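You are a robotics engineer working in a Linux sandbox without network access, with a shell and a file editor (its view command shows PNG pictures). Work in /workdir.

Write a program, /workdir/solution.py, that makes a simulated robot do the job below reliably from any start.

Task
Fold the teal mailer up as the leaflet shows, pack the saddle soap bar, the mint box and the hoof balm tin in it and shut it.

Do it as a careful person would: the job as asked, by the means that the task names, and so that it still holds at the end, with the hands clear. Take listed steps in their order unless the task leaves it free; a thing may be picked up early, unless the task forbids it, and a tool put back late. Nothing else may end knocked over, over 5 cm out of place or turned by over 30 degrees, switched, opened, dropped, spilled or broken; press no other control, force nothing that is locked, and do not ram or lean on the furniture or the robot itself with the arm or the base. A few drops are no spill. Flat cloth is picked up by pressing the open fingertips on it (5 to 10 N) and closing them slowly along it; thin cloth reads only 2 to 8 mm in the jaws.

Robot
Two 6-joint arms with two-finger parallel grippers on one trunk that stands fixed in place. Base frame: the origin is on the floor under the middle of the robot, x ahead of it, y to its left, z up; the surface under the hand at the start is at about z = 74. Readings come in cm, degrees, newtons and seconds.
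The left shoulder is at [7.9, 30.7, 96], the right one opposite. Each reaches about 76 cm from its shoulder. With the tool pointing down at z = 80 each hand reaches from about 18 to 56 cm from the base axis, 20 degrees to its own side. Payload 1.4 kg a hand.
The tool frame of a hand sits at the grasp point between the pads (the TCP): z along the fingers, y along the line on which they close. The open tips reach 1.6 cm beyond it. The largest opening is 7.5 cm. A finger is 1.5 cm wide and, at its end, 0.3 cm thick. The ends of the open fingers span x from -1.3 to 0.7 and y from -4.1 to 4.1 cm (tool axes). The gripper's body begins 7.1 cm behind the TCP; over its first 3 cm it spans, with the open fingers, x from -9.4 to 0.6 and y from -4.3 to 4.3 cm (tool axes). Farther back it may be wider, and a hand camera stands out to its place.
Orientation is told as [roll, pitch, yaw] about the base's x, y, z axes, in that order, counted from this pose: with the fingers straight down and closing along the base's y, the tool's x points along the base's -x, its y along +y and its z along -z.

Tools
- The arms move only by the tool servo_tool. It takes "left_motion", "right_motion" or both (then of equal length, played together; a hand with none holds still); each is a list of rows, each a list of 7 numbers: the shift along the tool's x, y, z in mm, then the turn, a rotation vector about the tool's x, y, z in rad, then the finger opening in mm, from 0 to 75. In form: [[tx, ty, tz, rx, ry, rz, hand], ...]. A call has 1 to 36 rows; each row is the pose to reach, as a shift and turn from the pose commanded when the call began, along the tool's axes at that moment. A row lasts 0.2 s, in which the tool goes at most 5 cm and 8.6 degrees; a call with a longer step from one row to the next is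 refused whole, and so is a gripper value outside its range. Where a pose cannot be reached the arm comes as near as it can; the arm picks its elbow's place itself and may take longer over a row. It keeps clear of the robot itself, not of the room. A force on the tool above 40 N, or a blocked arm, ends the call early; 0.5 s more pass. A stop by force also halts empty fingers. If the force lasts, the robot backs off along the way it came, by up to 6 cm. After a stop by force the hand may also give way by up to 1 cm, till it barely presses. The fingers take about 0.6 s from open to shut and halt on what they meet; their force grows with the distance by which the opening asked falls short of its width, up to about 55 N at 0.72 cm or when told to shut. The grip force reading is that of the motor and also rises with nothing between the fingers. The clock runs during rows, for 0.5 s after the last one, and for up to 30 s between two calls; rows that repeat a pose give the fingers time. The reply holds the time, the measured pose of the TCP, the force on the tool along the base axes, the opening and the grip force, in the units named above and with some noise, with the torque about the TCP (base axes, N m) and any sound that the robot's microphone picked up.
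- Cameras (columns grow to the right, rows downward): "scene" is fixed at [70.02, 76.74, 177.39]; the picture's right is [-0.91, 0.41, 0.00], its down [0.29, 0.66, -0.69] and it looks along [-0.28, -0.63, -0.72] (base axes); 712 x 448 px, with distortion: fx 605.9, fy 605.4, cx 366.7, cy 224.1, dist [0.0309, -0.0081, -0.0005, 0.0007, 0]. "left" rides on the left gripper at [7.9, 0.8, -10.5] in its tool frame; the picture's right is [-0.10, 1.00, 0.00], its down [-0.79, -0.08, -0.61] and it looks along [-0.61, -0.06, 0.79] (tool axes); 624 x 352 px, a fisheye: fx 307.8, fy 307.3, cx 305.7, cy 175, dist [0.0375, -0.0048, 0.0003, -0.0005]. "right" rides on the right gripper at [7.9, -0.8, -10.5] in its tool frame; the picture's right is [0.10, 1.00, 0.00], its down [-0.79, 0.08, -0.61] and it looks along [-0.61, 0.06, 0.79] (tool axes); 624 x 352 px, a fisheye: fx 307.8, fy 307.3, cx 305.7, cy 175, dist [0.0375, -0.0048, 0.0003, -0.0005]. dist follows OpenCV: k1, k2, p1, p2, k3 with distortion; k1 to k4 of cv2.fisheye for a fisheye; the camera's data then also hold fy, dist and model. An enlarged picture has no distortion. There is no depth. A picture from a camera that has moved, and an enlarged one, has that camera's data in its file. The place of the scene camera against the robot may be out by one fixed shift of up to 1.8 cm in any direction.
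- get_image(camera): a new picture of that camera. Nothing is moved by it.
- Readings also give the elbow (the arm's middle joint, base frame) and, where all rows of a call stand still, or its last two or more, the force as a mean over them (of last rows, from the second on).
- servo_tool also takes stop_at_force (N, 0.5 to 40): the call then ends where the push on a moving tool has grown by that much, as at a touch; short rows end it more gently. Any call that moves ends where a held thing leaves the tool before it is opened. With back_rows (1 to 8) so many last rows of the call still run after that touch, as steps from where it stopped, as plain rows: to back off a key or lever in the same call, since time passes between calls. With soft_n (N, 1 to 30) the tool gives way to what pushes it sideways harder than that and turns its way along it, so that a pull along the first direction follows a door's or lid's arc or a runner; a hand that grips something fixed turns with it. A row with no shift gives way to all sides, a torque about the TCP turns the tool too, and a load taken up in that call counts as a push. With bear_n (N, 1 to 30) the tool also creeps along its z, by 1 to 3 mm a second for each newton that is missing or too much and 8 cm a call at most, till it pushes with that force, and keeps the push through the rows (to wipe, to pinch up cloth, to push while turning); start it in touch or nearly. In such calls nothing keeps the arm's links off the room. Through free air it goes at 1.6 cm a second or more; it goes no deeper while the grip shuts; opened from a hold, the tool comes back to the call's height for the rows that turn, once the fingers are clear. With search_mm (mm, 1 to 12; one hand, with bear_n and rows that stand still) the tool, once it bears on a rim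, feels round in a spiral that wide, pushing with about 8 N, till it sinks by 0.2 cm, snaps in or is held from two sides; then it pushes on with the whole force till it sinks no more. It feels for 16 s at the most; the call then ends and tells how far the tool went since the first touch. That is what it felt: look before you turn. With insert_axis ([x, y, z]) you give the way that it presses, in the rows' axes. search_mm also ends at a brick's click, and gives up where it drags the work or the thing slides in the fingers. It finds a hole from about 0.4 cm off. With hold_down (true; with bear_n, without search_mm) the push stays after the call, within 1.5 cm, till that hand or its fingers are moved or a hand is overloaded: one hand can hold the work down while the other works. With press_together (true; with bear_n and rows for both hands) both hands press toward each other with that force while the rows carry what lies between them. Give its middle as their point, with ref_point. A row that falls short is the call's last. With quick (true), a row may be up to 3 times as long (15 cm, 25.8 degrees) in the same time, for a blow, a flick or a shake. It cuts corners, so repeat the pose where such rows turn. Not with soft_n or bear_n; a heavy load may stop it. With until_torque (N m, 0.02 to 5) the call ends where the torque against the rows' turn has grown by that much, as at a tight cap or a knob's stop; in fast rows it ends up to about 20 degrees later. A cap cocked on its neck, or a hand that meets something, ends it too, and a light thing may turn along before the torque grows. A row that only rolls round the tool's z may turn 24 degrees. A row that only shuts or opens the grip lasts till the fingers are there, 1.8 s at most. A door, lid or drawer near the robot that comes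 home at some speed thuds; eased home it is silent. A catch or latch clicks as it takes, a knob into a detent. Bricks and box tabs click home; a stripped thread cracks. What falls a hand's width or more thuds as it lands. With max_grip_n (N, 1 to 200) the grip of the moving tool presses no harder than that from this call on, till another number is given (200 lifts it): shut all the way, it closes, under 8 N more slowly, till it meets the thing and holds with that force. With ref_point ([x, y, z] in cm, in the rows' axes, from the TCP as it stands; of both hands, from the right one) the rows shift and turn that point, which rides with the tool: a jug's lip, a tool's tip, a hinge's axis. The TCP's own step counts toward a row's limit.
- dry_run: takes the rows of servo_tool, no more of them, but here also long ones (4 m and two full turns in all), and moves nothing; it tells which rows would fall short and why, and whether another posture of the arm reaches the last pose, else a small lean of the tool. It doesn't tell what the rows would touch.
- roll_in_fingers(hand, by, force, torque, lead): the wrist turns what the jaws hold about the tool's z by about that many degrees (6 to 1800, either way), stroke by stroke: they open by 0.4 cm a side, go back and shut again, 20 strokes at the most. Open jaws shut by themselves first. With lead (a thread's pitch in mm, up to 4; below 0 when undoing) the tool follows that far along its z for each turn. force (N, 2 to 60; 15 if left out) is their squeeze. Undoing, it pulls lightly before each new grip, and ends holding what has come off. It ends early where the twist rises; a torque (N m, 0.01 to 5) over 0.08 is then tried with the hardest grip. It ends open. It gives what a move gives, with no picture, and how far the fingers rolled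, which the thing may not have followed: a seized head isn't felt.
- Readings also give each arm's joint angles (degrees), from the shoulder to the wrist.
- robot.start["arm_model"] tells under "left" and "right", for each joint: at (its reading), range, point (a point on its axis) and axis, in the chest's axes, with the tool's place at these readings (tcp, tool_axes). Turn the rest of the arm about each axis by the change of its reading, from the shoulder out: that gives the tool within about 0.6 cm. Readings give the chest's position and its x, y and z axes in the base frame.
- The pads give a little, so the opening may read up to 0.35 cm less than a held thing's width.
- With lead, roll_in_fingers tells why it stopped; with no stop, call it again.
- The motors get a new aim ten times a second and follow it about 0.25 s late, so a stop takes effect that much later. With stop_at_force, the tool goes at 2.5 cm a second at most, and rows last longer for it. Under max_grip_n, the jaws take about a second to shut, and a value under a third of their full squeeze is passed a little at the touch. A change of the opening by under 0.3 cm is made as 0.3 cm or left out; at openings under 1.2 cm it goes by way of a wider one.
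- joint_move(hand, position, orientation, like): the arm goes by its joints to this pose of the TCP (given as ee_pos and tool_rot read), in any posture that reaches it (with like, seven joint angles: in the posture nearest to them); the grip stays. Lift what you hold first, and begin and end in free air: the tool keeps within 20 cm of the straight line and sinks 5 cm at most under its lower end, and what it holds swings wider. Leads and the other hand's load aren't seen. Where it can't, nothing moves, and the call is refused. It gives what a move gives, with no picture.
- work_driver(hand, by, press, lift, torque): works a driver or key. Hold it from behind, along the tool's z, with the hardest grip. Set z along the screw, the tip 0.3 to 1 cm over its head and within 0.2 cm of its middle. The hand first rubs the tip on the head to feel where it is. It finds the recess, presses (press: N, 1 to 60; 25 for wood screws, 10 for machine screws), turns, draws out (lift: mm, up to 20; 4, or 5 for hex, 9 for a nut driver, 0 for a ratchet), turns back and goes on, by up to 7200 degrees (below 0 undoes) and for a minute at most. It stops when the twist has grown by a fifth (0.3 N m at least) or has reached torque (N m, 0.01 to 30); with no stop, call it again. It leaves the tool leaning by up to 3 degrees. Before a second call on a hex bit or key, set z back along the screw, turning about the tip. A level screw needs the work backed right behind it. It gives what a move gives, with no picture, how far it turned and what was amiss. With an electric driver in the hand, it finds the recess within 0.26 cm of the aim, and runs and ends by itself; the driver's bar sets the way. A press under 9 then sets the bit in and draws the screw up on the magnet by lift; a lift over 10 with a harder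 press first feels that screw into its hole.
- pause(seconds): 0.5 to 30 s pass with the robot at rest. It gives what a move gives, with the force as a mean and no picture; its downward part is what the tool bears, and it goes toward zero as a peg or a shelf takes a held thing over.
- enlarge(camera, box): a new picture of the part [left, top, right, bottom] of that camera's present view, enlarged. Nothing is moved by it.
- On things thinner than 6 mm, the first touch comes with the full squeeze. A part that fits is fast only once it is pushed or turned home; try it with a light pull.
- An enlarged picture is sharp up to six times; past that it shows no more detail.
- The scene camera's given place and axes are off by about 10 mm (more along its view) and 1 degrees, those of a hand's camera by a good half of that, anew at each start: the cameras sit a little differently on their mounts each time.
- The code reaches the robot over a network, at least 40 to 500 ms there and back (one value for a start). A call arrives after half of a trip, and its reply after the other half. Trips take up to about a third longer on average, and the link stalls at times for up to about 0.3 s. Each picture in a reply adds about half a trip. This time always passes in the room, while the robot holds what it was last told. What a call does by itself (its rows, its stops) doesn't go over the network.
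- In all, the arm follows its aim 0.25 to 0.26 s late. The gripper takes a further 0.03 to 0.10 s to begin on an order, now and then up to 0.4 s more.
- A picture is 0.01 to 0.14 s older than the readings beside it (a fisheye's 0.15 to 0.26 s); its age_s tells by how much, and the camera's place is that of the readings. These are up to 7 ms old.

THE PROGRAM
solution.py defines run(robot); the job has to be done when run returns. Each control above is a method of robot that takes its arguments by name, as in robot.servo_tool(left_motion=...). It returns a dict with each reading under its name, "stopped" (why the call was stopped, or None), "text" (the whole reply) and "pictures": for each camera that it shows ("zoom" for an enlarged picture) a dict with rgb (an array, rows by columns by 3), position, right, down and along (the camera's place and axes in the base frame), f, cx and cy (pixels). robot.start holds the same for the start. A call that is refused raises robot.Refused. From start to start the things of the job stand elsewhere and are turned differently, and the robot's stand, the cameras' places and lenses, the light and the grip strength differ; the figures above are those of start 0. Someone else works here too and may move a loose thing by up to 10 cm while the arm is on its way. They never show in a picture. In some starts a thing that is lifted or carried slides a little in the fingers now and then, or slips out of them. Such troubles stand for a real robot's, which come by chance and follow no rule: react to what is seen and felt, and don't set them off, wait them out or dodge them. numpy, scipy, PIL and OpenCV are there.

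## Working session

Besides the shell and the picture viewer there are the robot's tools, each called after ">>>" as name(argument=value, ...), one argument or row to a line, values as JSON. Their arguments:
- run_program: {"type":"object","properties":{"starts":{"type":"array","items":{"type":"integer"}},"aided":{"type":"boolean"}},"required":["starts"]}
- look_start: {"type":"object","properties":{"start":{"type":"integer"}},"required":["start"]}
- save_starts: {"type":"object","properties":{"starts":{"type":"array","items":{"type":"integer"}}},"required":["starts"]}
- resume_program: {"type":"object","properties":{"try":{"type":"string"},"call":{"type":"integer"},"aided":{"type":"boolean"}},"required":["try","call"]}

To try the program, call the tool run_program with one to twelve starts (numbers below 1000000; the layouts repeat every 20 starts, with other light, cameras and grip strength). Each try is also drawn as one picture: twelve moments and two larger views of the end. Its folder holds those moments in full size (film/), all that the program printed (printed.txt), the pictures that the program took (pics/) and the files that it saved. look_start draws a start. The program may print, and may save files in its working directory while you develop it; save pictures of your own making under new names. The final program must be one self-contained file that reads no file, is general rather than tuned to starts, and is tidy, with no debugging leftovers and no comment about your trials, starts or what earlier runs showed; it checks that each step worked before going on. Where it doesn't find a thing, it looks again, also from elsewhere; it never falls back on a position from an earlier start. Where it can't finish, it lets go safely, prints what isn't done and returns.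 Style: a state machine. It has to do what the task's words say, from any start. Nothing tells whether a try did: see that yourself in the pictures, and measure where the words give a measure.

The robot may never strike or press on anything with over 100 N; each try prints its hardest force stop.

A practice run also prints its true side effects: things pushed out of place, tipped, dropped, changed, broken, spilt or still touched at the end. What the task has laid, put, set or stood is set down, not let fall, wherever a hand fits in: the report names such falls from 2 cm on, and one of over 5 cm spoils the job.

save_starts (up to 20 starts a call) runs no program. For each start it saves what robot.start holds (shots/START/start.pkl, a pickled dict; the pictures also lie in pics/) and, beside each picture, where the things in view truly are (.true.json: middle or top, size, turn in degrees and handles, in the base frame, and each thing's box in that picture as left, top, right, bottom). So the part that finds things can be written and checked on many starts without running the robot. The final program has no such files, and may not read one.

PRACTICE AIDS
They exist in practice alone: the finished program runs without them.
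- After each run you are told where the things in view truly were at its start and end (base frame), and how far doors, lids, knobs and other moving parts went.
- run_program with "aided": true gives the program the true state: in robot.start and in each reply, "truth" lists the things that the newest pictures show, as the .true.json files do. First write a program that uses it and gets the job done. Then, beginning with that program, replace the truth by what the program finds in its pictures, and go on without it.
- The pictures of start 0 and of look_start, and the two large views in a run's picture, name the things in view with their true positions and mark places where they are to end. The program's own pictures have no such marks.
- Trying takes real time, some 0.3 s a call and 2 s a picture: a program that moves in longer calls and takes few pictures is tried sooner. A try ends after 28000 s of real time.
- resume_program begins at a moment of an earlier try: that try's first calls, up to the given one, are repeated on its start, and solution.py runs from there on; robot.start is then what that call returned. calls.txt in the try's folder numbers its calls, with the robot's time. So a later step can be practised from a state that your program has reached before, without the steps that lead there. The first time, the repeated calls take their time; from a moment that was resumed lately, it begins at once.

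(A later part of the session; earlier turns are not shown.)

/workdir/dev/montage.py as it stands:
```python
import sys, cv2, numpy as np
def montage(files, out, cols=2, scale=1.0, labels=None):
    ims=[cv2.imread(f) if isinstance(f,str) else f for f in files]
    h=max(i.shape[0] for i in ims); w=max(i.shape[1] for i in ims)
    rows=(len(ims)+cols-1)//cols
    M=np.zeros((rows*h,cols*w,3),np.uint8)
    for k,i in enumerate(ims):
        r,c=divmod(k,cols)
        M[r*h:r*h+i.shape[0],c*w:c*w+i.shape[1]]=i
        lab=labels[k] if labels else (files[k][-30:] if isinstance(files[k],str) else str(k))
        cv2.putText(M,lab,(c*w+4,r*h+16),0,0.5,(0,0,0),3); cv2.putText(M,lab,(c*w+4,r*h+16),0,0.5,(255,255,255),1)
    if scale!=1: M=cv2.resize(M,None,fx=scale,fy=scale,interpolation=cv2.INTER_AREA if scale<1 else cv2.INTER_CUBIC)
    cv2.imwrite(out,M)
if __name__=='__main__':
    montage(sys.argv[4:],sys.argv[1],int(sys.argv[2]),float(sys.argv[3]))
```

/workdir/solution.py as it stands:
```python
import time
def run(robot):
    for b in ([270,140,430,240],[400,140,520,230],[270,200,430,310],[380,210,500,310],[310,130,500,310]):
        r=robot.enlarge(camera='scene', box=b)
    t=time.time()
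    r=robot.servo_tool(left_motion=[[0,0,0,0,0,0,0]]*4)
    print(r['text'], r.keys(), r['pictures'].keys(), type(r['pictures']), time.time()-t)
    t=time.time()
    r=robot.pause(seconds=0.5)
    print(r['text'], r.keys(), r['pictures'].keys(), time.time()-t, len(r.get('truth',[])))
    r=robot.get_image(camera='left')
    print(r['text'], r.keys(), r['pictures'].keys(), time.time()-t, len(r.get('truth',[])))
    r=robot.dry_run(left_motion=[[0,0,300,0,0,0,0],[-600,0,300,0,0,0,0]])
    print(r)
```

```bash
cd /workdir; ls runs/003_start13/pics; head -c 3000 runs/003_start13/printed.txt;  python3 dev/montage.py view/a.png 2 1.2 runs/003_start13/pics/00[1-5]_zoom.png $(ls runs/003_start13/pics/*left.png | tail -1)
```

```text
000_left.json
000_left.png
000_right.json
000_right.png
000_scene.json
000_scene.png
001_zoom.json
001_zoom.png
002_zoom.json
002_zoom.png
003_zoom.json
003_zoom.png
004_zoom.json
004_zoom.png
005_zoom.json
005_zoom.png
008_left.json
008_left.png
time: 2.6
left_ee_pos: [32.68, 52.24, 95.28]
left_tool_rot: [0.7, -0.6, 0.4]
left_contact_force: [-0.6, 0.3, 0.0]
left_mean force: [-0.05, -0.11, -0.19]
left_torque: [-0.05, -0.02, -0.02]
left_finger_gap: 0.0
left_finger_force: 44.0
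left_joint angles: [-35.5, 23.8, 0.0, 81.9, 73.5, 90.2, -35.1]
left_elbow: [16.3, 37.29, 120.2]
right_ee_pos: [26.35, -46.15, 100.2]
right_tool_rot: [-0.6, 0.1, -0.3]
right_contact_force: [0.5, -0.3, 0.6]
right_mean force: [-0.08, -0.11, -0.17]
right_torque: [0.0, 0.0, -0.01]
right_finger_gap: 7.51
right_finger_force: 0.1
right_joint angles: [-32.9, 5.0, 0.0, 94.4, 80.4, 90.5, -32.6]
right_elbow: [9.59, -32.3, 122.3]
left joints allow a turn about the tool's z of: [80.0, -160.0]
chest position: [-0.01, -0.01, 96.0]
chest axes: [[1.0, 0.0, 0.0], [0.0, 1.0, 0.0], [0.0, 0.0, 1.0]] dict_keys(['stopped', 'text', 'time', 'left_ee_pos', 'left_tool_rot', 'left_contact_force', 'left_mean force', 'left_torque', 'left_finger_gap', 'left_finger_force', 'left_joint angles', 'left_elbow', 'right_ee_pos', 'right_tool_rot', 'right_contact_force', 'right_mean force', 'right_torque', 'right_finger_gap', 'right_finger_force', 'right_joint angles', 'right_elbow', "left joints allow a turn about the tool's z of", 'chest position', 'chest axes', 'truth', 'pictures']) dict_keys([]) <class 'dict'> 1.455353021621704
time: 3.7
left_ee_pos: [32.68, 52.24, 95.28]
left_tool_rot: [0.7, -0.6, 0.4]
left_contact_force: [-0.5, 0.6, 0.3]
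left_mean force: [-0.08, -0.02, -0.12]
left_torque: [0.03, -0.03, -0.01]
left_finger_gap: 0.0
left_finger_force: 44.2
left_joint angles: [-35.5, 23.8, 0.0, 81.9, 73.5, 90.2, -35.1]
left_elbow: [16.3, 37.29, 120.2]
right_ee_pos: [26.35, -46.15, 100.2]
right_tool_rot: [-0.6, 0.1, -0.3]
right_contact_force: [-0.2, 0.1, 0.1]
right_mean force: [0.32, -0.04, -0.09]
right_torque: [0.02, -0.04, -0.01]
right_finger_gap: 7.51
right_finger_force: 0.0
right_joint angles: [-32.9, 5.0, 0.0, 94.4, 80.4, 90.5, -32.6]
right_elbow: [9.59, -32.3, 122.3]
chest position: [-0.01, -0.01, 96.0]
chest axes: [[1.0, 0.0, 0.0], [0.0, 1.0, 0.0], [0.0, 0.0, 1.0]] dict_keys(['stopped', 'text', 'time', 'left_ee_pos', 'left_tool_rot', 'left_contact_force', 'left_mean force', 'left_torque', 'left_finger_gap', 'left_finger_force', 'left_joint angles', 'left_elbow', 'right_ee_pos', 'right_tool_rot', 'right_contact_force', 'right_mean force', 'right_torque', 'right_finger_gap', 'right_finger_force', 'right_joint angles', 'right_elbow', 'chest position', 'chest axes', 'truth', 'pictures']) dict_keys([]) 0.916297435760498 9
taken dict_keys(['stopped', 'text', 'taken', 'truth', 'pictures']) dict_keys(['left']) 1.8137845993041992 9
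{'stopped': None, 'text': "left hand would fall short: row 2 (row 2: the arm can't take that pose from this posture; short by 42.8 cm and 0.0 degrees; no clear posture reaches the last pose from here)", 'left hand would fall short': "row 2 (row 2: the arm can't take that pose from this posture; short by 42.8 cm and 0.0 degrees; no 
```

View /workdir/view/a.png

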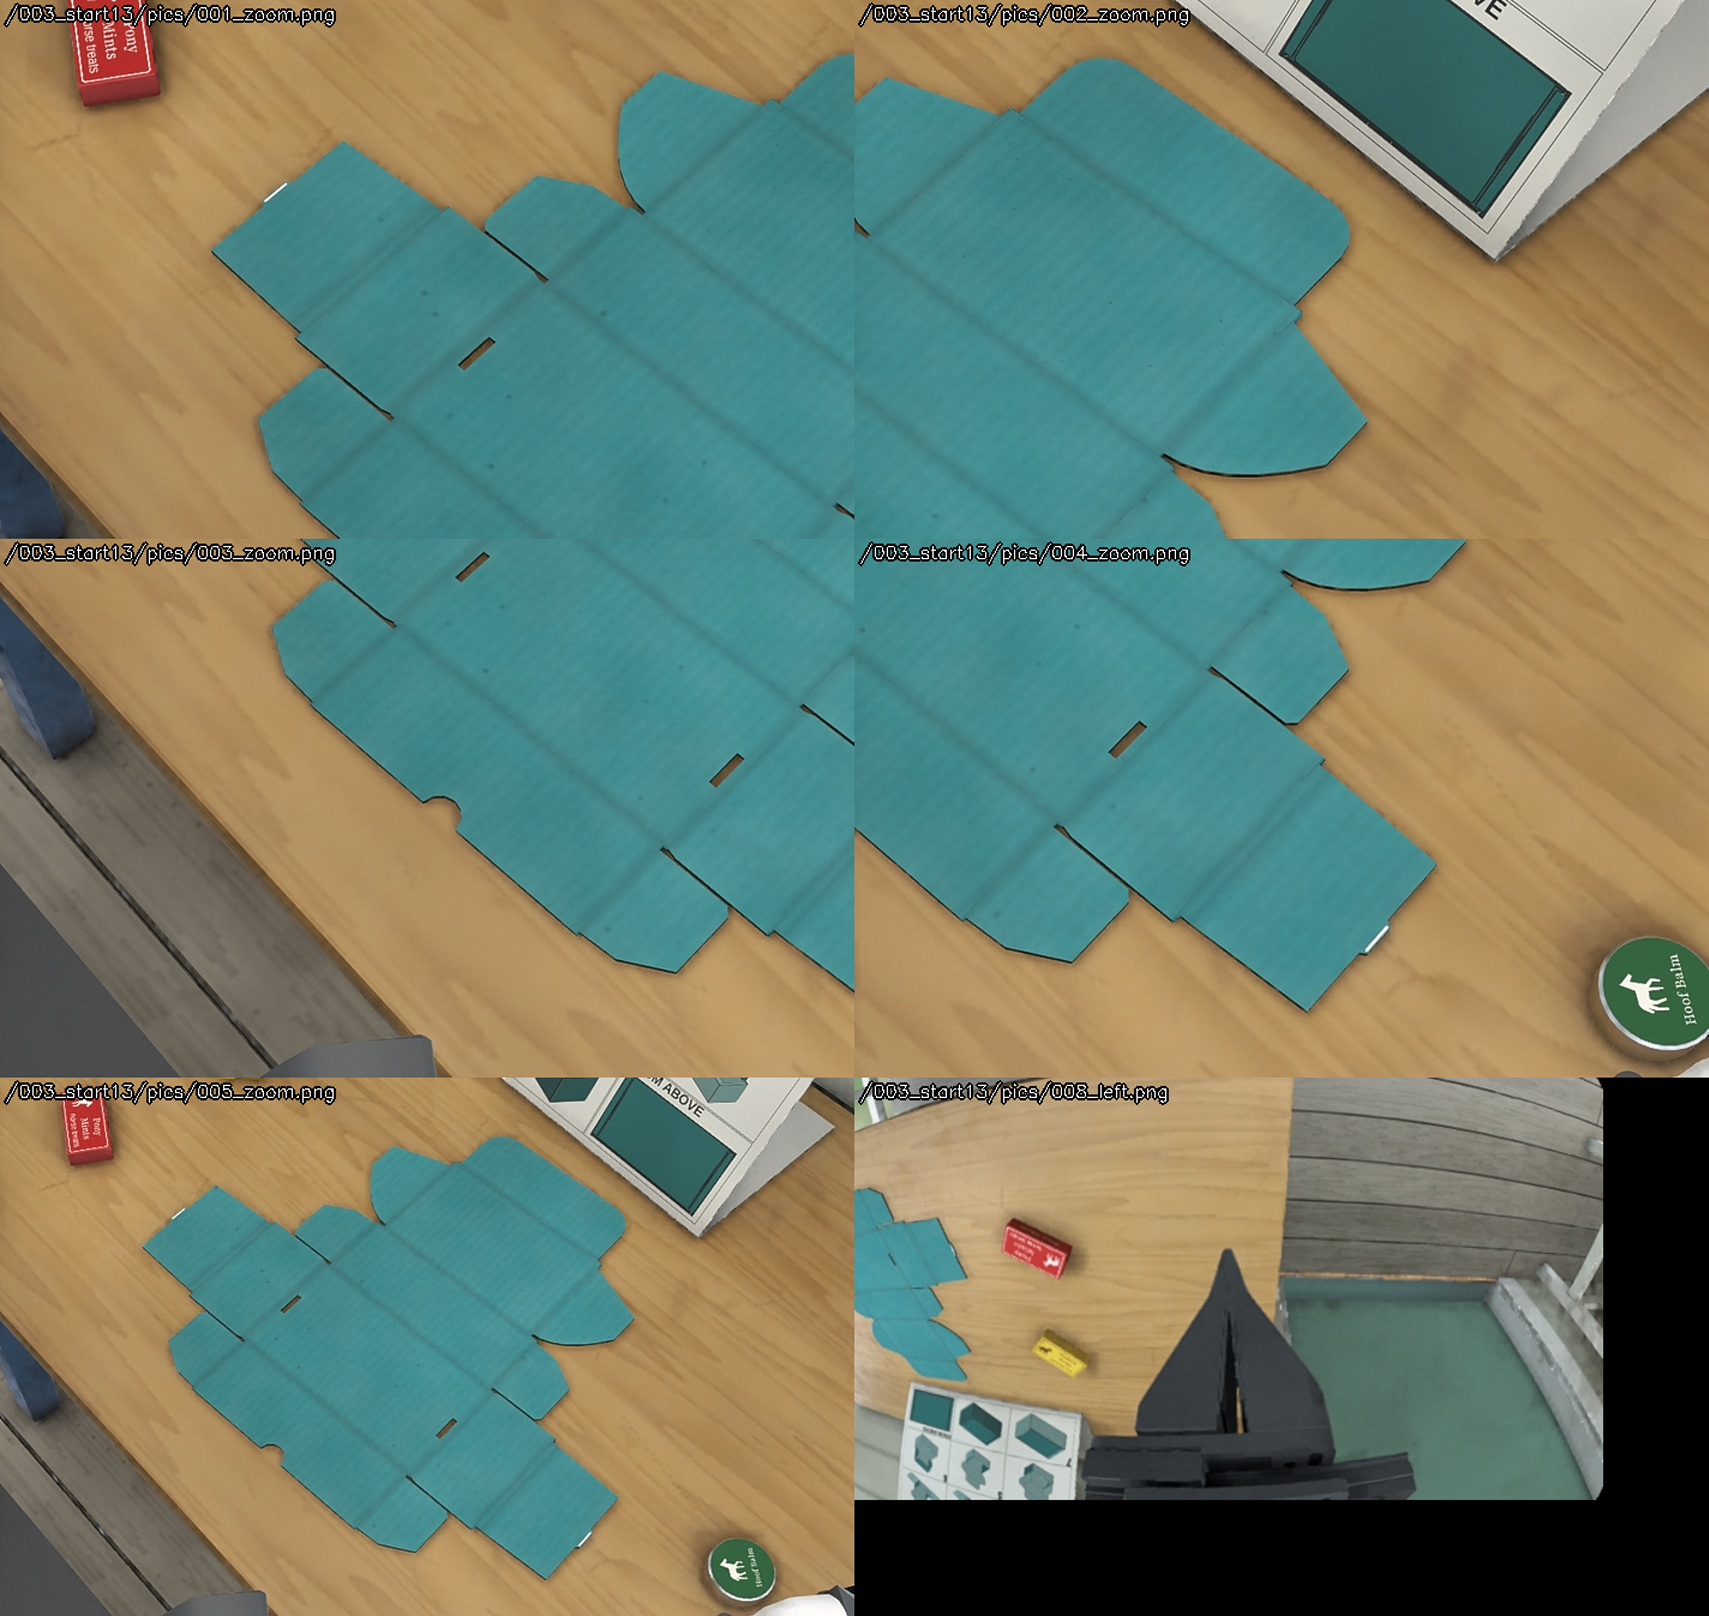

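```bash
cd /workdir; cat runs/003_start13/pics/005_zoom.json; echo; cat runs/003_start13/pics/004_zoom.json; cat > dev/rect.py <<'EOF'
import json, cv2, numpy as np
def load(f):
    c=json.load(open(f+'.json')); c['rgb']=cv2.imread(f+'.png')[:,:,::-1].copy(); return c
def proj(c,P):
    d=P-np.array(c['position']); x=d@np.array(c['right']); y=d@np.array(c['down']); z=d@np.array(c['along'])
    return np.stack([c['cx']+c['f']*x/z, c['cy']+c.get('fy',c['f'])*y/z],-1)
S=30
X,Y=np.meshgrid(np.arange(-25,25,1/S),np.arange(30,-14,-1/S))
a=np.radians(-85); C=np.array([46.1,-6.3])
P=np.stack([C[0]+X*np.cos(a)-Y*np.sin(a),C[1]+X*np.sin(a)+Y*np.cos(a),0*X+74.25],-1)
out=None
for k in [5,1,2,3,4]:
    c=load(f'runs/003_start13/pics/00{k}_zoom'); uv=proj(c,P).astype(np.float32)
    im=cv2.remap(c['rgb'],uv[...,0],uv[...,1],cv2.INTER_CUBIC)
    ok=(uv[...,0]>3)&(uv[...,0]<708)&(uv[...,1]>3)&(uv[...,1]<444)
    if out is None: out=im
    else: out[ok]=im[ok]
cv2.imwrite('view/rect0.png',out[:,:,::-1])
EOF
python3 dev/rect.py
```

```text
{"position": [10.82, -41.62, 167.42], "right": [0.7419, -0.6705, 0.0], "down": [-0.5799, -0.6416, -0.5021], "along": [0.3367, 0.3725, -0.8648], "f": 1038.0, "cx": 260.9, "cy": 234.5, "age_s": 0.096}
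{"position": [10.82, -41.62, 167.42], "right": [0.7419, -0.6705, 0.0], "down": [-0.5799, -0.6416, -0.5021], "along": [0.3367, 0.3725, -0.8648], "f": 1867.6, "cx": 27.8, "cy": 63.2, "age_s": 0.093}
```

View /workdir/view/rect0.png

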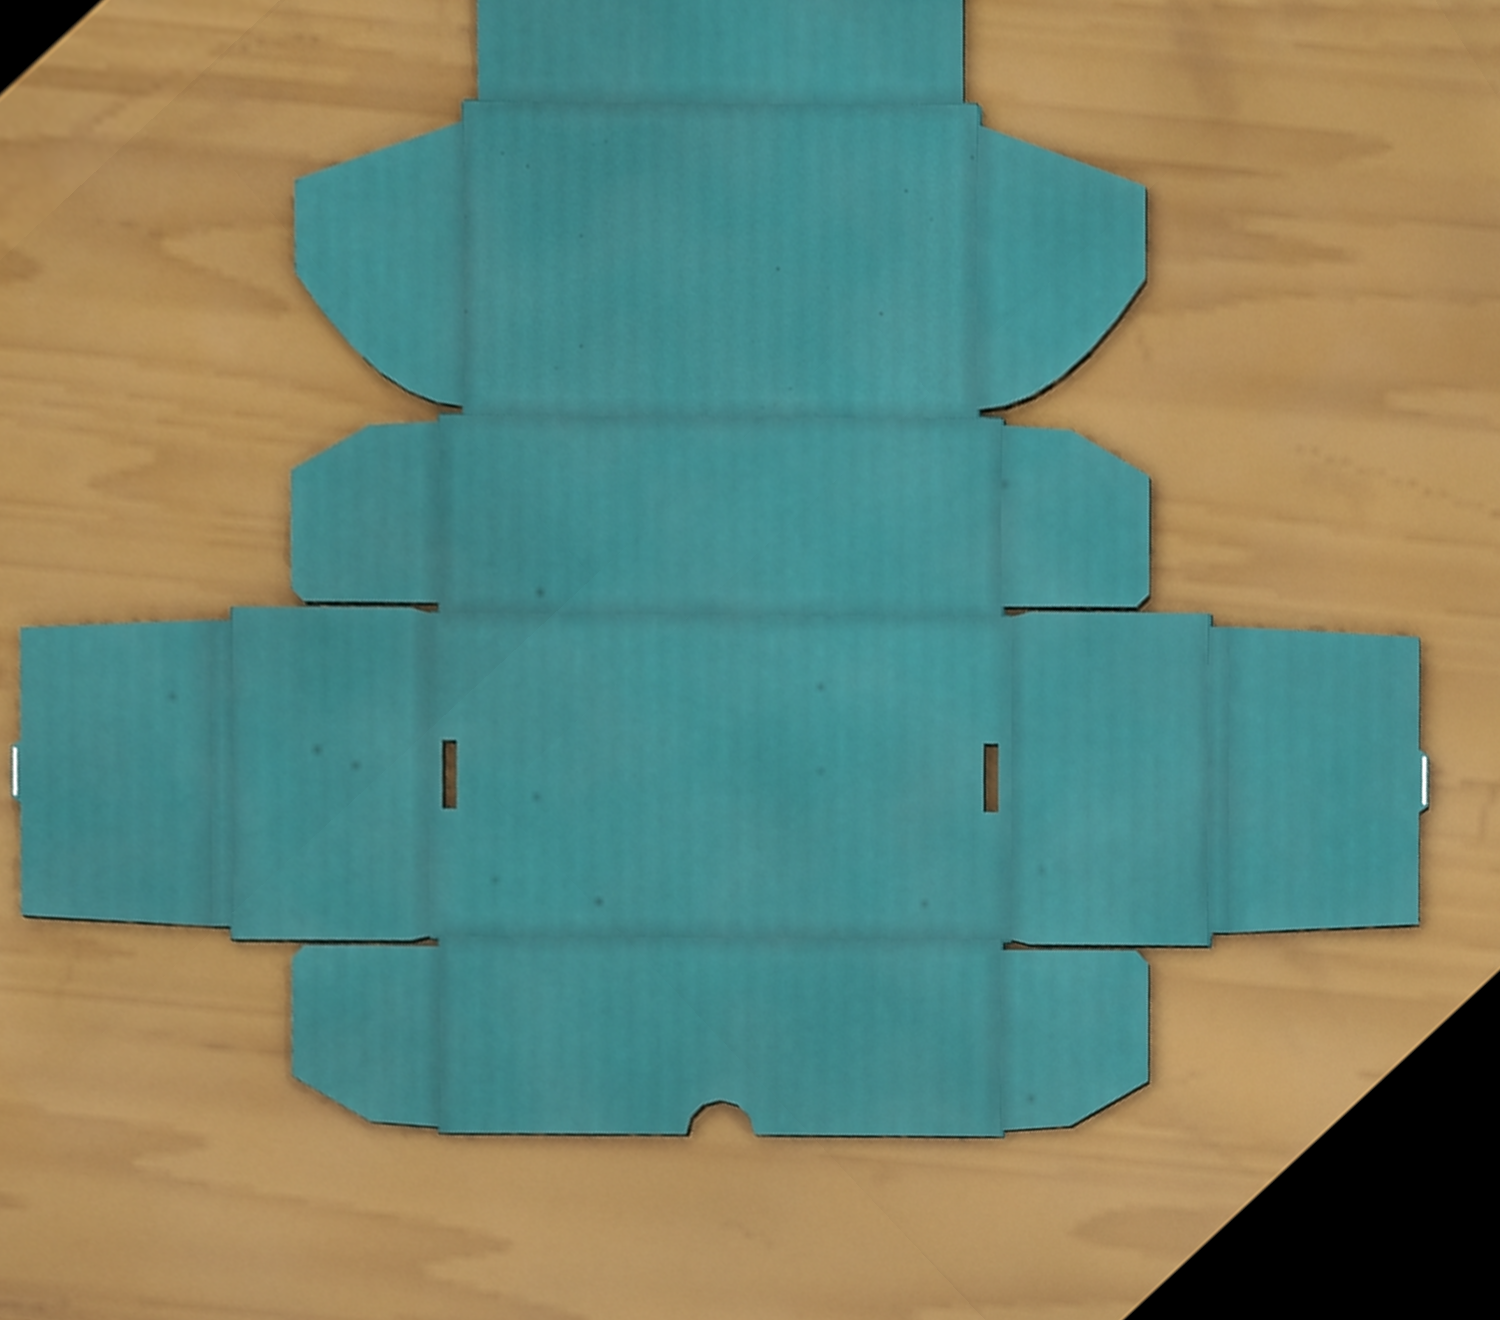

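```bash
cd /workdir
cat > dev/lib0.py <<'EOF'
import numpy as np, time, pickle
from scipy.spatial.transform import Rotation as Rot
np.set_printoptions(precision=2, suppress=True, linewidth=160)
R0=np.diag([-1.,1,-1])
def rpy2R(r): return Rot.from_euler('xyz',r,degrees=True).as_matrix()@R0
def R2rpy(R): return Rot.from_matrix(R@R0).as_euler('xyz',degrees=True)
def rot(axis,deg):
    a=np.array(axis,float); return Rot.from_rotvec(a/np.linalg.norm(a)*np.radians(deg)).as_matrix()
def unit(v): v=np.array(v,float); return v/np.linalg.norm(v)
def frame(z,x):
    z=unit(z); x=np.array(x,float); x=unit(x-z*(x@z)); return np.stack([x,np.cross(z,x),z],1)
H=('left','right')
class Rig:
    def __init__(s,robot):
        s.r=robot; s.last=robot.start; s.cmd={}; s.g={}
        for h in H: s.sync(h); s.g[h]=s.last[h+'_finger_gap']*10 if s.last[h+'_finger_gap']<7.4 else 75
        s.n=0
    def meas(s,h): return np.array(s.last[h+'_ee_pos']), rpy2R(s.last[h+'_tool_rot'])
    def sync(s,h): s.cmd[h]=s.meas(h)
    def interp(s,h,wps,v,w):
        p,R=s.cmd[h]; g=s.g[h]; out=[]
        for wp in wps:
            p1=np.array(wp[0],float) if wp[0] is not None else p; R1=wp[1] if len(wp)>1 and wp[1] is not None else R; g1=wp[2] if len(wp)>2 and wp[2] is not None else g
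            rv=Rot.from_matrix(R.T@R1).as_rotvec()
            n=int(max(1,np.ceil(np.linalg.norm(p1-p)/v-1e-6),np.ceil(np.degrees(np.linalg.norm(rv))/w-1e-6)))
            for k in range(1,n+1): out.append((p+(p1-p)*k/n,R@Rot.from_rotvec(rv*k/n).as_matrix(),g+(g1-g)*k/n))
            p,R,g=p1,R1,g1
        return out
    def move(s,left=None,right=None,v=3,w=7,hold=0,**kw):
        P={h:s.interp(h,x,v,w) for h,x in (('left',left),('right',right)) if x is not None}
        n=max(len(x) for x in P.values())+hold
        for h in P: P[h]+= [P[h][-1]]*(n-len(P[h]))
        for i in range(0,n,36):
            a={}
            for h in P:
                p0,Rz=s.cmd[h]
                a[h+'_motion']=[[*(Rz.T@(p-p0)*10).tolist(),*Rot.from_matrix(Rz.T@R).as_rotvec().tolist(),float(np.clip(g,0,75))] for p,R,g in P[h][i:i+36]]
            s.last=s.r.servo_tool(**a,**kw); s.n+=1
            for h in P:
                p,R,g=P[h][i:i+36][-1]; s.cmd[h]=(p,R); s.g[h]=g
            if s.last['stopped']:
                print('STOP',s.last['stopped'])
                for h in P: s.sync(h)
                break
        return s.last
    def show(s,h,tag=''):
        p,R=s.meas(h); pc,Rc=s.cmd[h]
        print(f"{tag} t={s.last['time']} {h[0]} p={p} e={p-pc} re={Rot.from_matrix(R@Rc.T).as_rotvec(degrees=True)} F={s.last[h+'_contact_force']} q={s.last[h+'_joint angles']} g={s.last[h+'_finger_gap']}")
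    def pic(s,cam):
        r=s.r.get_image(camera=cam); s.truth={t['name']:t for t in r.get('truth',[])}; return r['pictures'][cam]
    def zoom(s,cam,box):
        r=s.r.enlarge(camera=cam,box=[int(b) for b in box]); s.truth={t['name']:t for t in r.get('truth',[])}; return r['pictures']['zoom']
    def zoom_at(s,P,half):
        c=s.scene; d=np.array(P)-c['position']; z=d@c['along']; u=c['cx']+c['f']*(d@c['right'])/z; v=c['cy']+c['f']*(d@c['down'])/z; r=half*c['f']/z
        return s.zoom('scene',[max(0,u-r*1.5),max(0,v-r),min(712,u+r*1.5),min(448,v+r)])
    def angles(s,tag=''):
        m=s.truth.get('teal mailer')
        print(tag,'M',m and (m['centre'],m['yaw'],m['tilt']),{''.join(w[0] for w in n.split()[2:]):t['now'] for n,t in s.truth.items() if 'now' in t and abs(t['now'])>0.5})
EOF
cat > dev/e1.py <<'EOF'
def run(robot):
    g=Rig(robot); g.scene=robot.start['pictures']['scene']
    c=g.scene
    g.move(right=[([30,-25,100],R0,75)])
    g.show('right')
    # left gripper turned to several side views in front of the scene camera
    P=np.array([36,22,92.])
    al=unit(P-c['position']); print(al)
    for name,R,gap in (('down',R0,0),('yaw',rot([0,0,1],-75)@R0,0),('yaw open',rot([0,0,1],-75)@R0,75),('tilt',rot([1,0,0],-45)@R0,0),('tilt open',rot([1,0,0],-45)@R0,40)):
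        g.move(left=[(P,R,gap)],hold=2); g.show('left',name)
        g.zoom_at(P-R[:,2]*5,9)
    # right camera looks at the left gripper from the side
    g.move(left=[([40,5,85],R0,0)],right=[([40,-14,84],rot([0,0,1],90)@rot([0,1,0],-35)@R0,75)],hold=2); g.show('left'); g.show('right')
    g.pic('right'); g.zoom('right',[200,0,440,200])
    g.move(left=[([40,5,85],rot([0,0,1],-90)@R0,0)],hold=2); g.show('left')
    g.pic('right'); g.zoom('right',[200,0,440,200]); g.pic('scene')
    for d in ([2,0,0],[-2,0,0],[0,2,0],[0,-2,0],[0,0,2],[0,0,-2],[0,0,0.3],[0,0,0.3],[0,0,.3],[0.3,0,0],[0.3,0,0],[0.3,0,0]):
        g.move(left=[(g.cmd['left'][0]+d,)]); g.show('left',str(d))
EOF
cat dev/lib0.py dev/e1.py > solution.py
```

```text
(no output)
```

>>> run_program(
  starts=[11],
)

```text
start 11: the program ran to its end; ended at 47 s after 30 calls; force stops 0; side effects: none; picture: runs/004_start11/film.png
truly, at the start (base frame, cm): teal mailer middle [31.3, 6.3, 74.1], turned -56.0 degrees; saddle soap bar middle [34.2, 30.8, 74.9], turned 131.0 degrees; teal mailer inside top [31.7, 6.5, 74.3], turned -56.0 degrees; mint box middle [54.5, 30.1, 74.8], turned 165.0 degrees; hoof balm tin middle [41.6, -27.8, 74.9], turned -82.0 degrees; teal mailer front wall middle [24.5, 1.7, 74.1], turned to 0.0 degrees (shut 90.0, open 0.0); teal mailer right front ear middle [30.8, -7.6, 74.1], turned to -0.0 degrees (shut 90.0, open 0.0); teal mailer left back ear middle [31.9, 20.2, 74.1], turned to 0.0 degrees (shut 90.0, open 0.0); teal mailer right outer wall middle [38.3, -4.1, 74.1], turned to -0.0 degrees (shut 90.0, open 0.0); teal mailer left lid wing middle [39.2, 24.2, 74.1], turned to 0.0 degrees (shut 90.0, open 0.0); teal mailer left outer wall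 middle [24.4, 16.7, 74.1], turned to -0.0 degrees (shut 90.0, open 0.0); teal mailer right wall top middle [40.2, -7.0, 74.1], turned to -0.0 degrees (shut 90.0, open 0.0); teal mailer left wall top middle [22.5, 19.6, 74.1], turned to -0.0 degrees (shut 90.0, open 0.0); teal mailer back wall middle [38.3, 10.9, 74.1], turned to -0.0 degrees (shut 90.0, open 0.0); teal mailer left inner wall middle [20.6, 22.4, 74.1], turned to -0.0 degrees (shut 90.0, open 0.0); teal mailer left front ear middle [18.3, 11.2, 74.1], turned to -0.0 degrees (shut 90.0, open 0.0)
truly, at the end (base frame, cm): teal mailer middle [31.3, 6.3, 74.1], turned -56.0 degrees; saddle soap bar middle [34.2, 30.8, 74.9], turned 131.0 degrees; teal mailer inside top [31.7, 6.5, 74.3], turned -56.0 degrees; mint box middle [54.5, 30.1, 74.8], turned 165.0 degrees; hoof balm tin middle [41.6, -27.8, 74.9], turned -82.0 degrees; teal mailer right inner wall middle [42.1, -9.8, 74.1], turned to -0.0 degrees (shut 90.0, open 0.0); teal mailer right wall top middle [40.2, -7.0, 74.1], turned to -0.0 degrees (shut 90.0, open 0.0); teal mailer right back ear middle [44.4, 1.5, 74.1], turned to 0.0 degrees (shut 90.0, open 0.0); teal mailer back wall middle [38.3, 10.9, 74.1], turned to -0.0 degrees (shut 90.0, open 0.0); teal mailer right outer wall middle [38.3, -4.1, 74.1], turned to -0.0 degrees (shut 90.0, open 0.0); teal mailer right front ear middle [30.8, -7.6, 74.1], turned to -0.0 degrees (shut 90.0, open 0.0); teal mailer right lid wing middle [50.8, 6.7, 74.1], turned to 0.0 degrees (shut 90.0, open 0.0); teal mailer lid middle [45.0, 15.5, 74.1], turned to -0.0 degrees (shut 90.0, open 0.0); teal mailer front wall middle [24.5, 1.7, 74.1], turned to 0.0 degrees (shut 90.0, open 0.0); teal mailer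 left back ear middle [31.9, 20.2, 74.1], turned to 0.0 degrees (shut 90.0, open 0.0); teal mailer tuck flap middle [51.5, 19.8, 74.1], turned to -0.0 degrees (shut 90.0, open 0.0)
truly, parts that move: teal mailer front wall turns from 90 (shut) to 0 (open) degrees: 0 at the start, 0 to 0 on the way, 0 at the end; teal mailer right front ear turns from 90 (shut) to 0 (open) degrees: -0 at the start, -0 to -0 on the way, -0 at the end; teal mailer left back ear turns from 90 (shut) to 0 (open) degrees: 0 at the start, 0 to 0 on the way, 0 at the end; teal mailer right outer wall turns from 90 (shut) to 0 (open) degrees: -0 at the start, -0 to -0 on the way, -0 at the end; teal mailer left lid wing turns from 90 (shut) to 0 (open) degrees: 0 at the start, 0 to 0 on the way, 0 at the end; teal mailer left outer wall turns from 90 (shut) to 0 (open) degrees: -0 at the start, -0 to -0 on the way, -0 at the end; teal mailer right wall top turns from 90 (shut) to 0 (open) degrees: -0 at the start, -0 to -0 on the way, -0 at the end; teal mailer left wall top turns from 90 (shut) to 0 (open) degrees: -0 at the start, -0 to -0 on the way, -0 at the end
5] q=[-5.8, 22.0, 0.0, 102.6, 61.3, 46.3, -9.4] g=0.0
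tilt open t=19.0 l p=[36.02 22.01 92.11] e=[0.02 0.01 0.11] re=[ 0.9  -0.31 -0.7 ] F=[1.3, 0.0, 1.0] q=[-5.8, 22.0, 0.0, 102.7, 61.3, 46.3, -9.0] g=4.0
 t=24.2 l p=[39.87  5.   85.34] e=[-0.13  0.    0.34] re=[-1.  -0.5 -0.4] F=[-5.1, 3.1, -0.2] q=[33.0, 45.0, 0.0, 70.8, 63.3, 89.4, 32.5] g=0.0
 t=24.2 r p=[ 39.42 -14.63  84.01] e=[-0.58 -0.63  0.01] re=[-1.38  1.02 -1.32] F=[-4.0, -1.5, 0.7] q=[16.3, 22.2, 0.0, 112.3, 35.0, 57.9, -69.0] g=7.5
 t=29.7 l p=[39.92  5.25 83.98] e=[-0.08  0.25 -1.02] re=[0.78 1.71 1.21] F=[3.9, -3.0, 0.3] q=[40.4, 46.4, 0.0, 71.7, 63.7, 89.5, -48.4] g=0.0
[2, 0, 0] t=33.5 l p=[41.82  4.35 85.76] e=[-0.18 -0.65  0.76] re=[-1.5  -1.    0.31] F=[-4.0, 3.0, -0.9] q=[39.8, 46.7, 0.0, 66.7, 64.9, 89.5, -49.9] g=0.0
[-2, 0, 0] t=34.8 l p=[39.82  5.59 83.76] e=[-0.18  0.59 -1.24] re=[1.5  2.5  0.03] F=[3.1, -2.0, -0.6] q=[40.3, 46.8, 0.0, 71.7, 64.4, 89.5, -49.7] g=0.0
[0, 2, 0] t=35.9 l p=[39.32  6.65 84.25] e=[-0.68 -0.35 -0.75] re=[0.99 2.   0.32] F=[3.6, -3.4, 0.1] q=[39.6, 43.2, 0.0, 76.8, 62.2, 89.5, -50.1] g=0.0
[0, -2, 0] t=37.1 l p=[40.25  5.18 85.41] e=[0.25 0.18 0.41] re=[-1.  -0.4  0. ] F=[-3.3, 3.1, 0.4] q=[40.3, 43.1, 0.0, 73.8, 62.1, 89.5, -49.7] g=0.0
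[0, 0, 2] t=38.4 l p=[40.16  5.   86.51] e=[ 0.16  0.   -0.49] re=[-0.7  0.  -0. ] F=[-2.1, 2.0, -1.5] q=[40.5, 43.1, 0.0, 71.3, 65.1, 89.5, -49.5] g=0.0
[0, 0, -2] t=39.7 l p=[40.05  5.05 86.02] e=[0.05 0.05 1.02] re=[-0.7  0.  -0. ] F=[0.7, 0.8, 1.0] q=[40.6, 43.1, 0.0, 72.4, 64.0, 89.5, -49.5] g=0.0
[0, 0, 0.3] t=41.0 l p=[40.26  4.88 85.97] e=[ 0.26 -0.12  0.67] re=[-1.1 -0.5  0. ] F=[-1.4, 0.2, 0.9] q=[40.6, 43.2, 0.0, 72.4, 63.3, 89.5, -49.5] g=0.0
[0, 0, 0.3] t=42.2 l p=[40.25  4.89 85.97] e=[ 0.25 -0.11  0.37] re=[-1.1 -0.5  0. ] F=[-1.5, 2.7, 1.0] q=[40.6, 43.2, 0.0, 72.4, 63.4, 89.5, -49.5] g=0.0
[0, 0, 0.3] t=43.5 l p=[40.15  4.96 86.02] e=[ 0.15 -0.04  0.12] re=[-0.9 -0.3 -0.1] F=[-2.5, 2.5, -1.1] q=[40.6, 43.2, 0.0, 72.4, 63.7, 89.5, -49.5] g=0.0
[0.3, 0, 0] t=44.7 l p=[40.21  4.97 86.24] e=[-0.09 -0.03  0.34] re=[-0.8 -0.2  0. ] F=[-3.7, 3.9, -0.2] q=[40.5, 43.2, 0.0, 71.8, 64.3, 89.5, -49.5] g=0.0
[0.3, 0, 0] t=46.0 l p=[40.41  4.9  86.34] e=[-0.19 -0.1   0.44] re=[-0.9 -0.4  0.1] F=[-3.6, 4.2, -0.9] q=[40.4, 43.5, 0.0, 71.1, 64.5, 89.5, -49.5] g=0.0
[0.3, 0, 0] t=47.2 l p=[40.73  4.77 86.39] e=[-0.17 -0.23  0.49] re=[-1.  -0.5  0.2] F=[-4.2, 3.2, -1.5] q=[40.3, 44.2, 0.0, 69.8, 65.1, 89.5, -49.5] g=0.0
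```

```bash
cd /workdir; cat runs/004_start11/printed.txt | head -12; ls runs/004_start11/pics | grep png; python3 dev/montage.py view/a.png 3 0.9 $(ls runs/004_start11/pics/*.png | grep -v /000_)
```

```text
 t=2.5 r p=[ 30.12 -24.66  99.44] e=[ 0.12  0.34 -0.56] re=[ 0.21  1.   -1.1 ] F=[0.8, 0.5, -0.8] q=[10.3, 4.7, 0.0, 96.6, 79.6, 89.7, 11.4] g=7.5
[ 0.25 -0.63 -0.73]
down t=4.5 l p=[36.06 21.72 92.7 ] e=[ 0.06 -0.28  0.7 ] re=[-0.1 -0.9  0.1] F=[0.4, 0.3, 1.8] q=[13.6, 18.1, 0.0, 95.5, 65.5, 90.1, 13.6] g=0.0
yaw t=9.0 l p=[36.02 22.25 91.7 ] e=[ 0.02  0.25 -0.3 ] re=[0.36 0.93 1.1 ] F=[2.5, -0.9, 0.9] q=[21.0, 16.0, 0.0, 100.8, 64.2, 90.1, -52.9] g=0.0
yaw open t=11.7 l p=[36.03 22.24 91.69] e=[ 0.03  0.24 -0.31] re=[0.37 0.93 0.7 ] F=[2.7, 0.0, 0.5] q=[21.0, 16.0, 0.0, 100.8, 64.2, 90.0, -53.3] g=7.5
tilt t=16.4 l p=[36.03 22.03 92.1 ] e=[0.03 0.03 0.1 ] re=[ 1.   -0.51 -1.  ] F=[1.3, 0.2, 0.5] q=[-5.8, 22.0, 0.0, 102.6, 61.3, 46.3, -9.4] g=0.0
tilt open t=19.0 l p=[36.02 22.01 92.11] e=[0.02 0.01 0.11] re=[ 0.9  -0.31 -0.7 ] F=[1.3, 0.0, 1.0] q=[-5.8, 22.0, 0.0, 102.7, 61.3, 46.3, -9.0] g=4.0
 t=24.2 l p=[39.87  5.   85.34] e=[-0.13  0.    0.34] re=[-1.  -0.5 -0.4] F=[-5.1, 3.1, -0.2] q=[33.0, 45.0, 0.0, 70.8, 63.3, 89.4, 32.5] g=0.0
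 t=24.2 r p=[ 39.42 -14.63  84.01] e=[-0.58 -0.63  0.01] re=[-1.38  1.02 -1.32] F=[-4.0, -1.5, 0.7] q=[16.3, 22.2, 0.0, 112.3, 35.0, 57.9, -69.0] g=7.5
 t=29.7 l p=[39.92  5.25 83.98] e=[-0.08  0.25 -1.02] re=[0.78 1.71 1.21] F=[3.9, -3.0, 0.3] q=[40.4, 46.4, 0.0, 71.7, 63.7, 89.5, -48.4] g=0.0
[2, 0, 0] t=33.5 l p=[41.82  4.35 85.76] e=[-0.18 -0.65  0.76] re=[-1.5  -1.    0.31] F=[-4.0, 3.0, -0.9] q=[39.8, 46.7, 0.0, 66.7, 64.9, 89.5, -49.9] g=0.0
[-2, 0, 0] t=34.8 l p=[39.82  5.59 83.76] e=[-0.18  0.59 -1.24] re=[1.5  2.5  0.03] F=[3.1, -2.0, -0.6] q=[40.3, 46.8, 0.0, 71.7, 64.4, 89.5, -49.7] g=0.0
000_left.png
000_right.png
000_scene.png
003_zoom.png
006_zoom.png
009_zoom.png
011_zoom.png
014_zoom.png
017_right.png
018_zoom.png
021_right.png
022_zoom.png
023_scene.png
```

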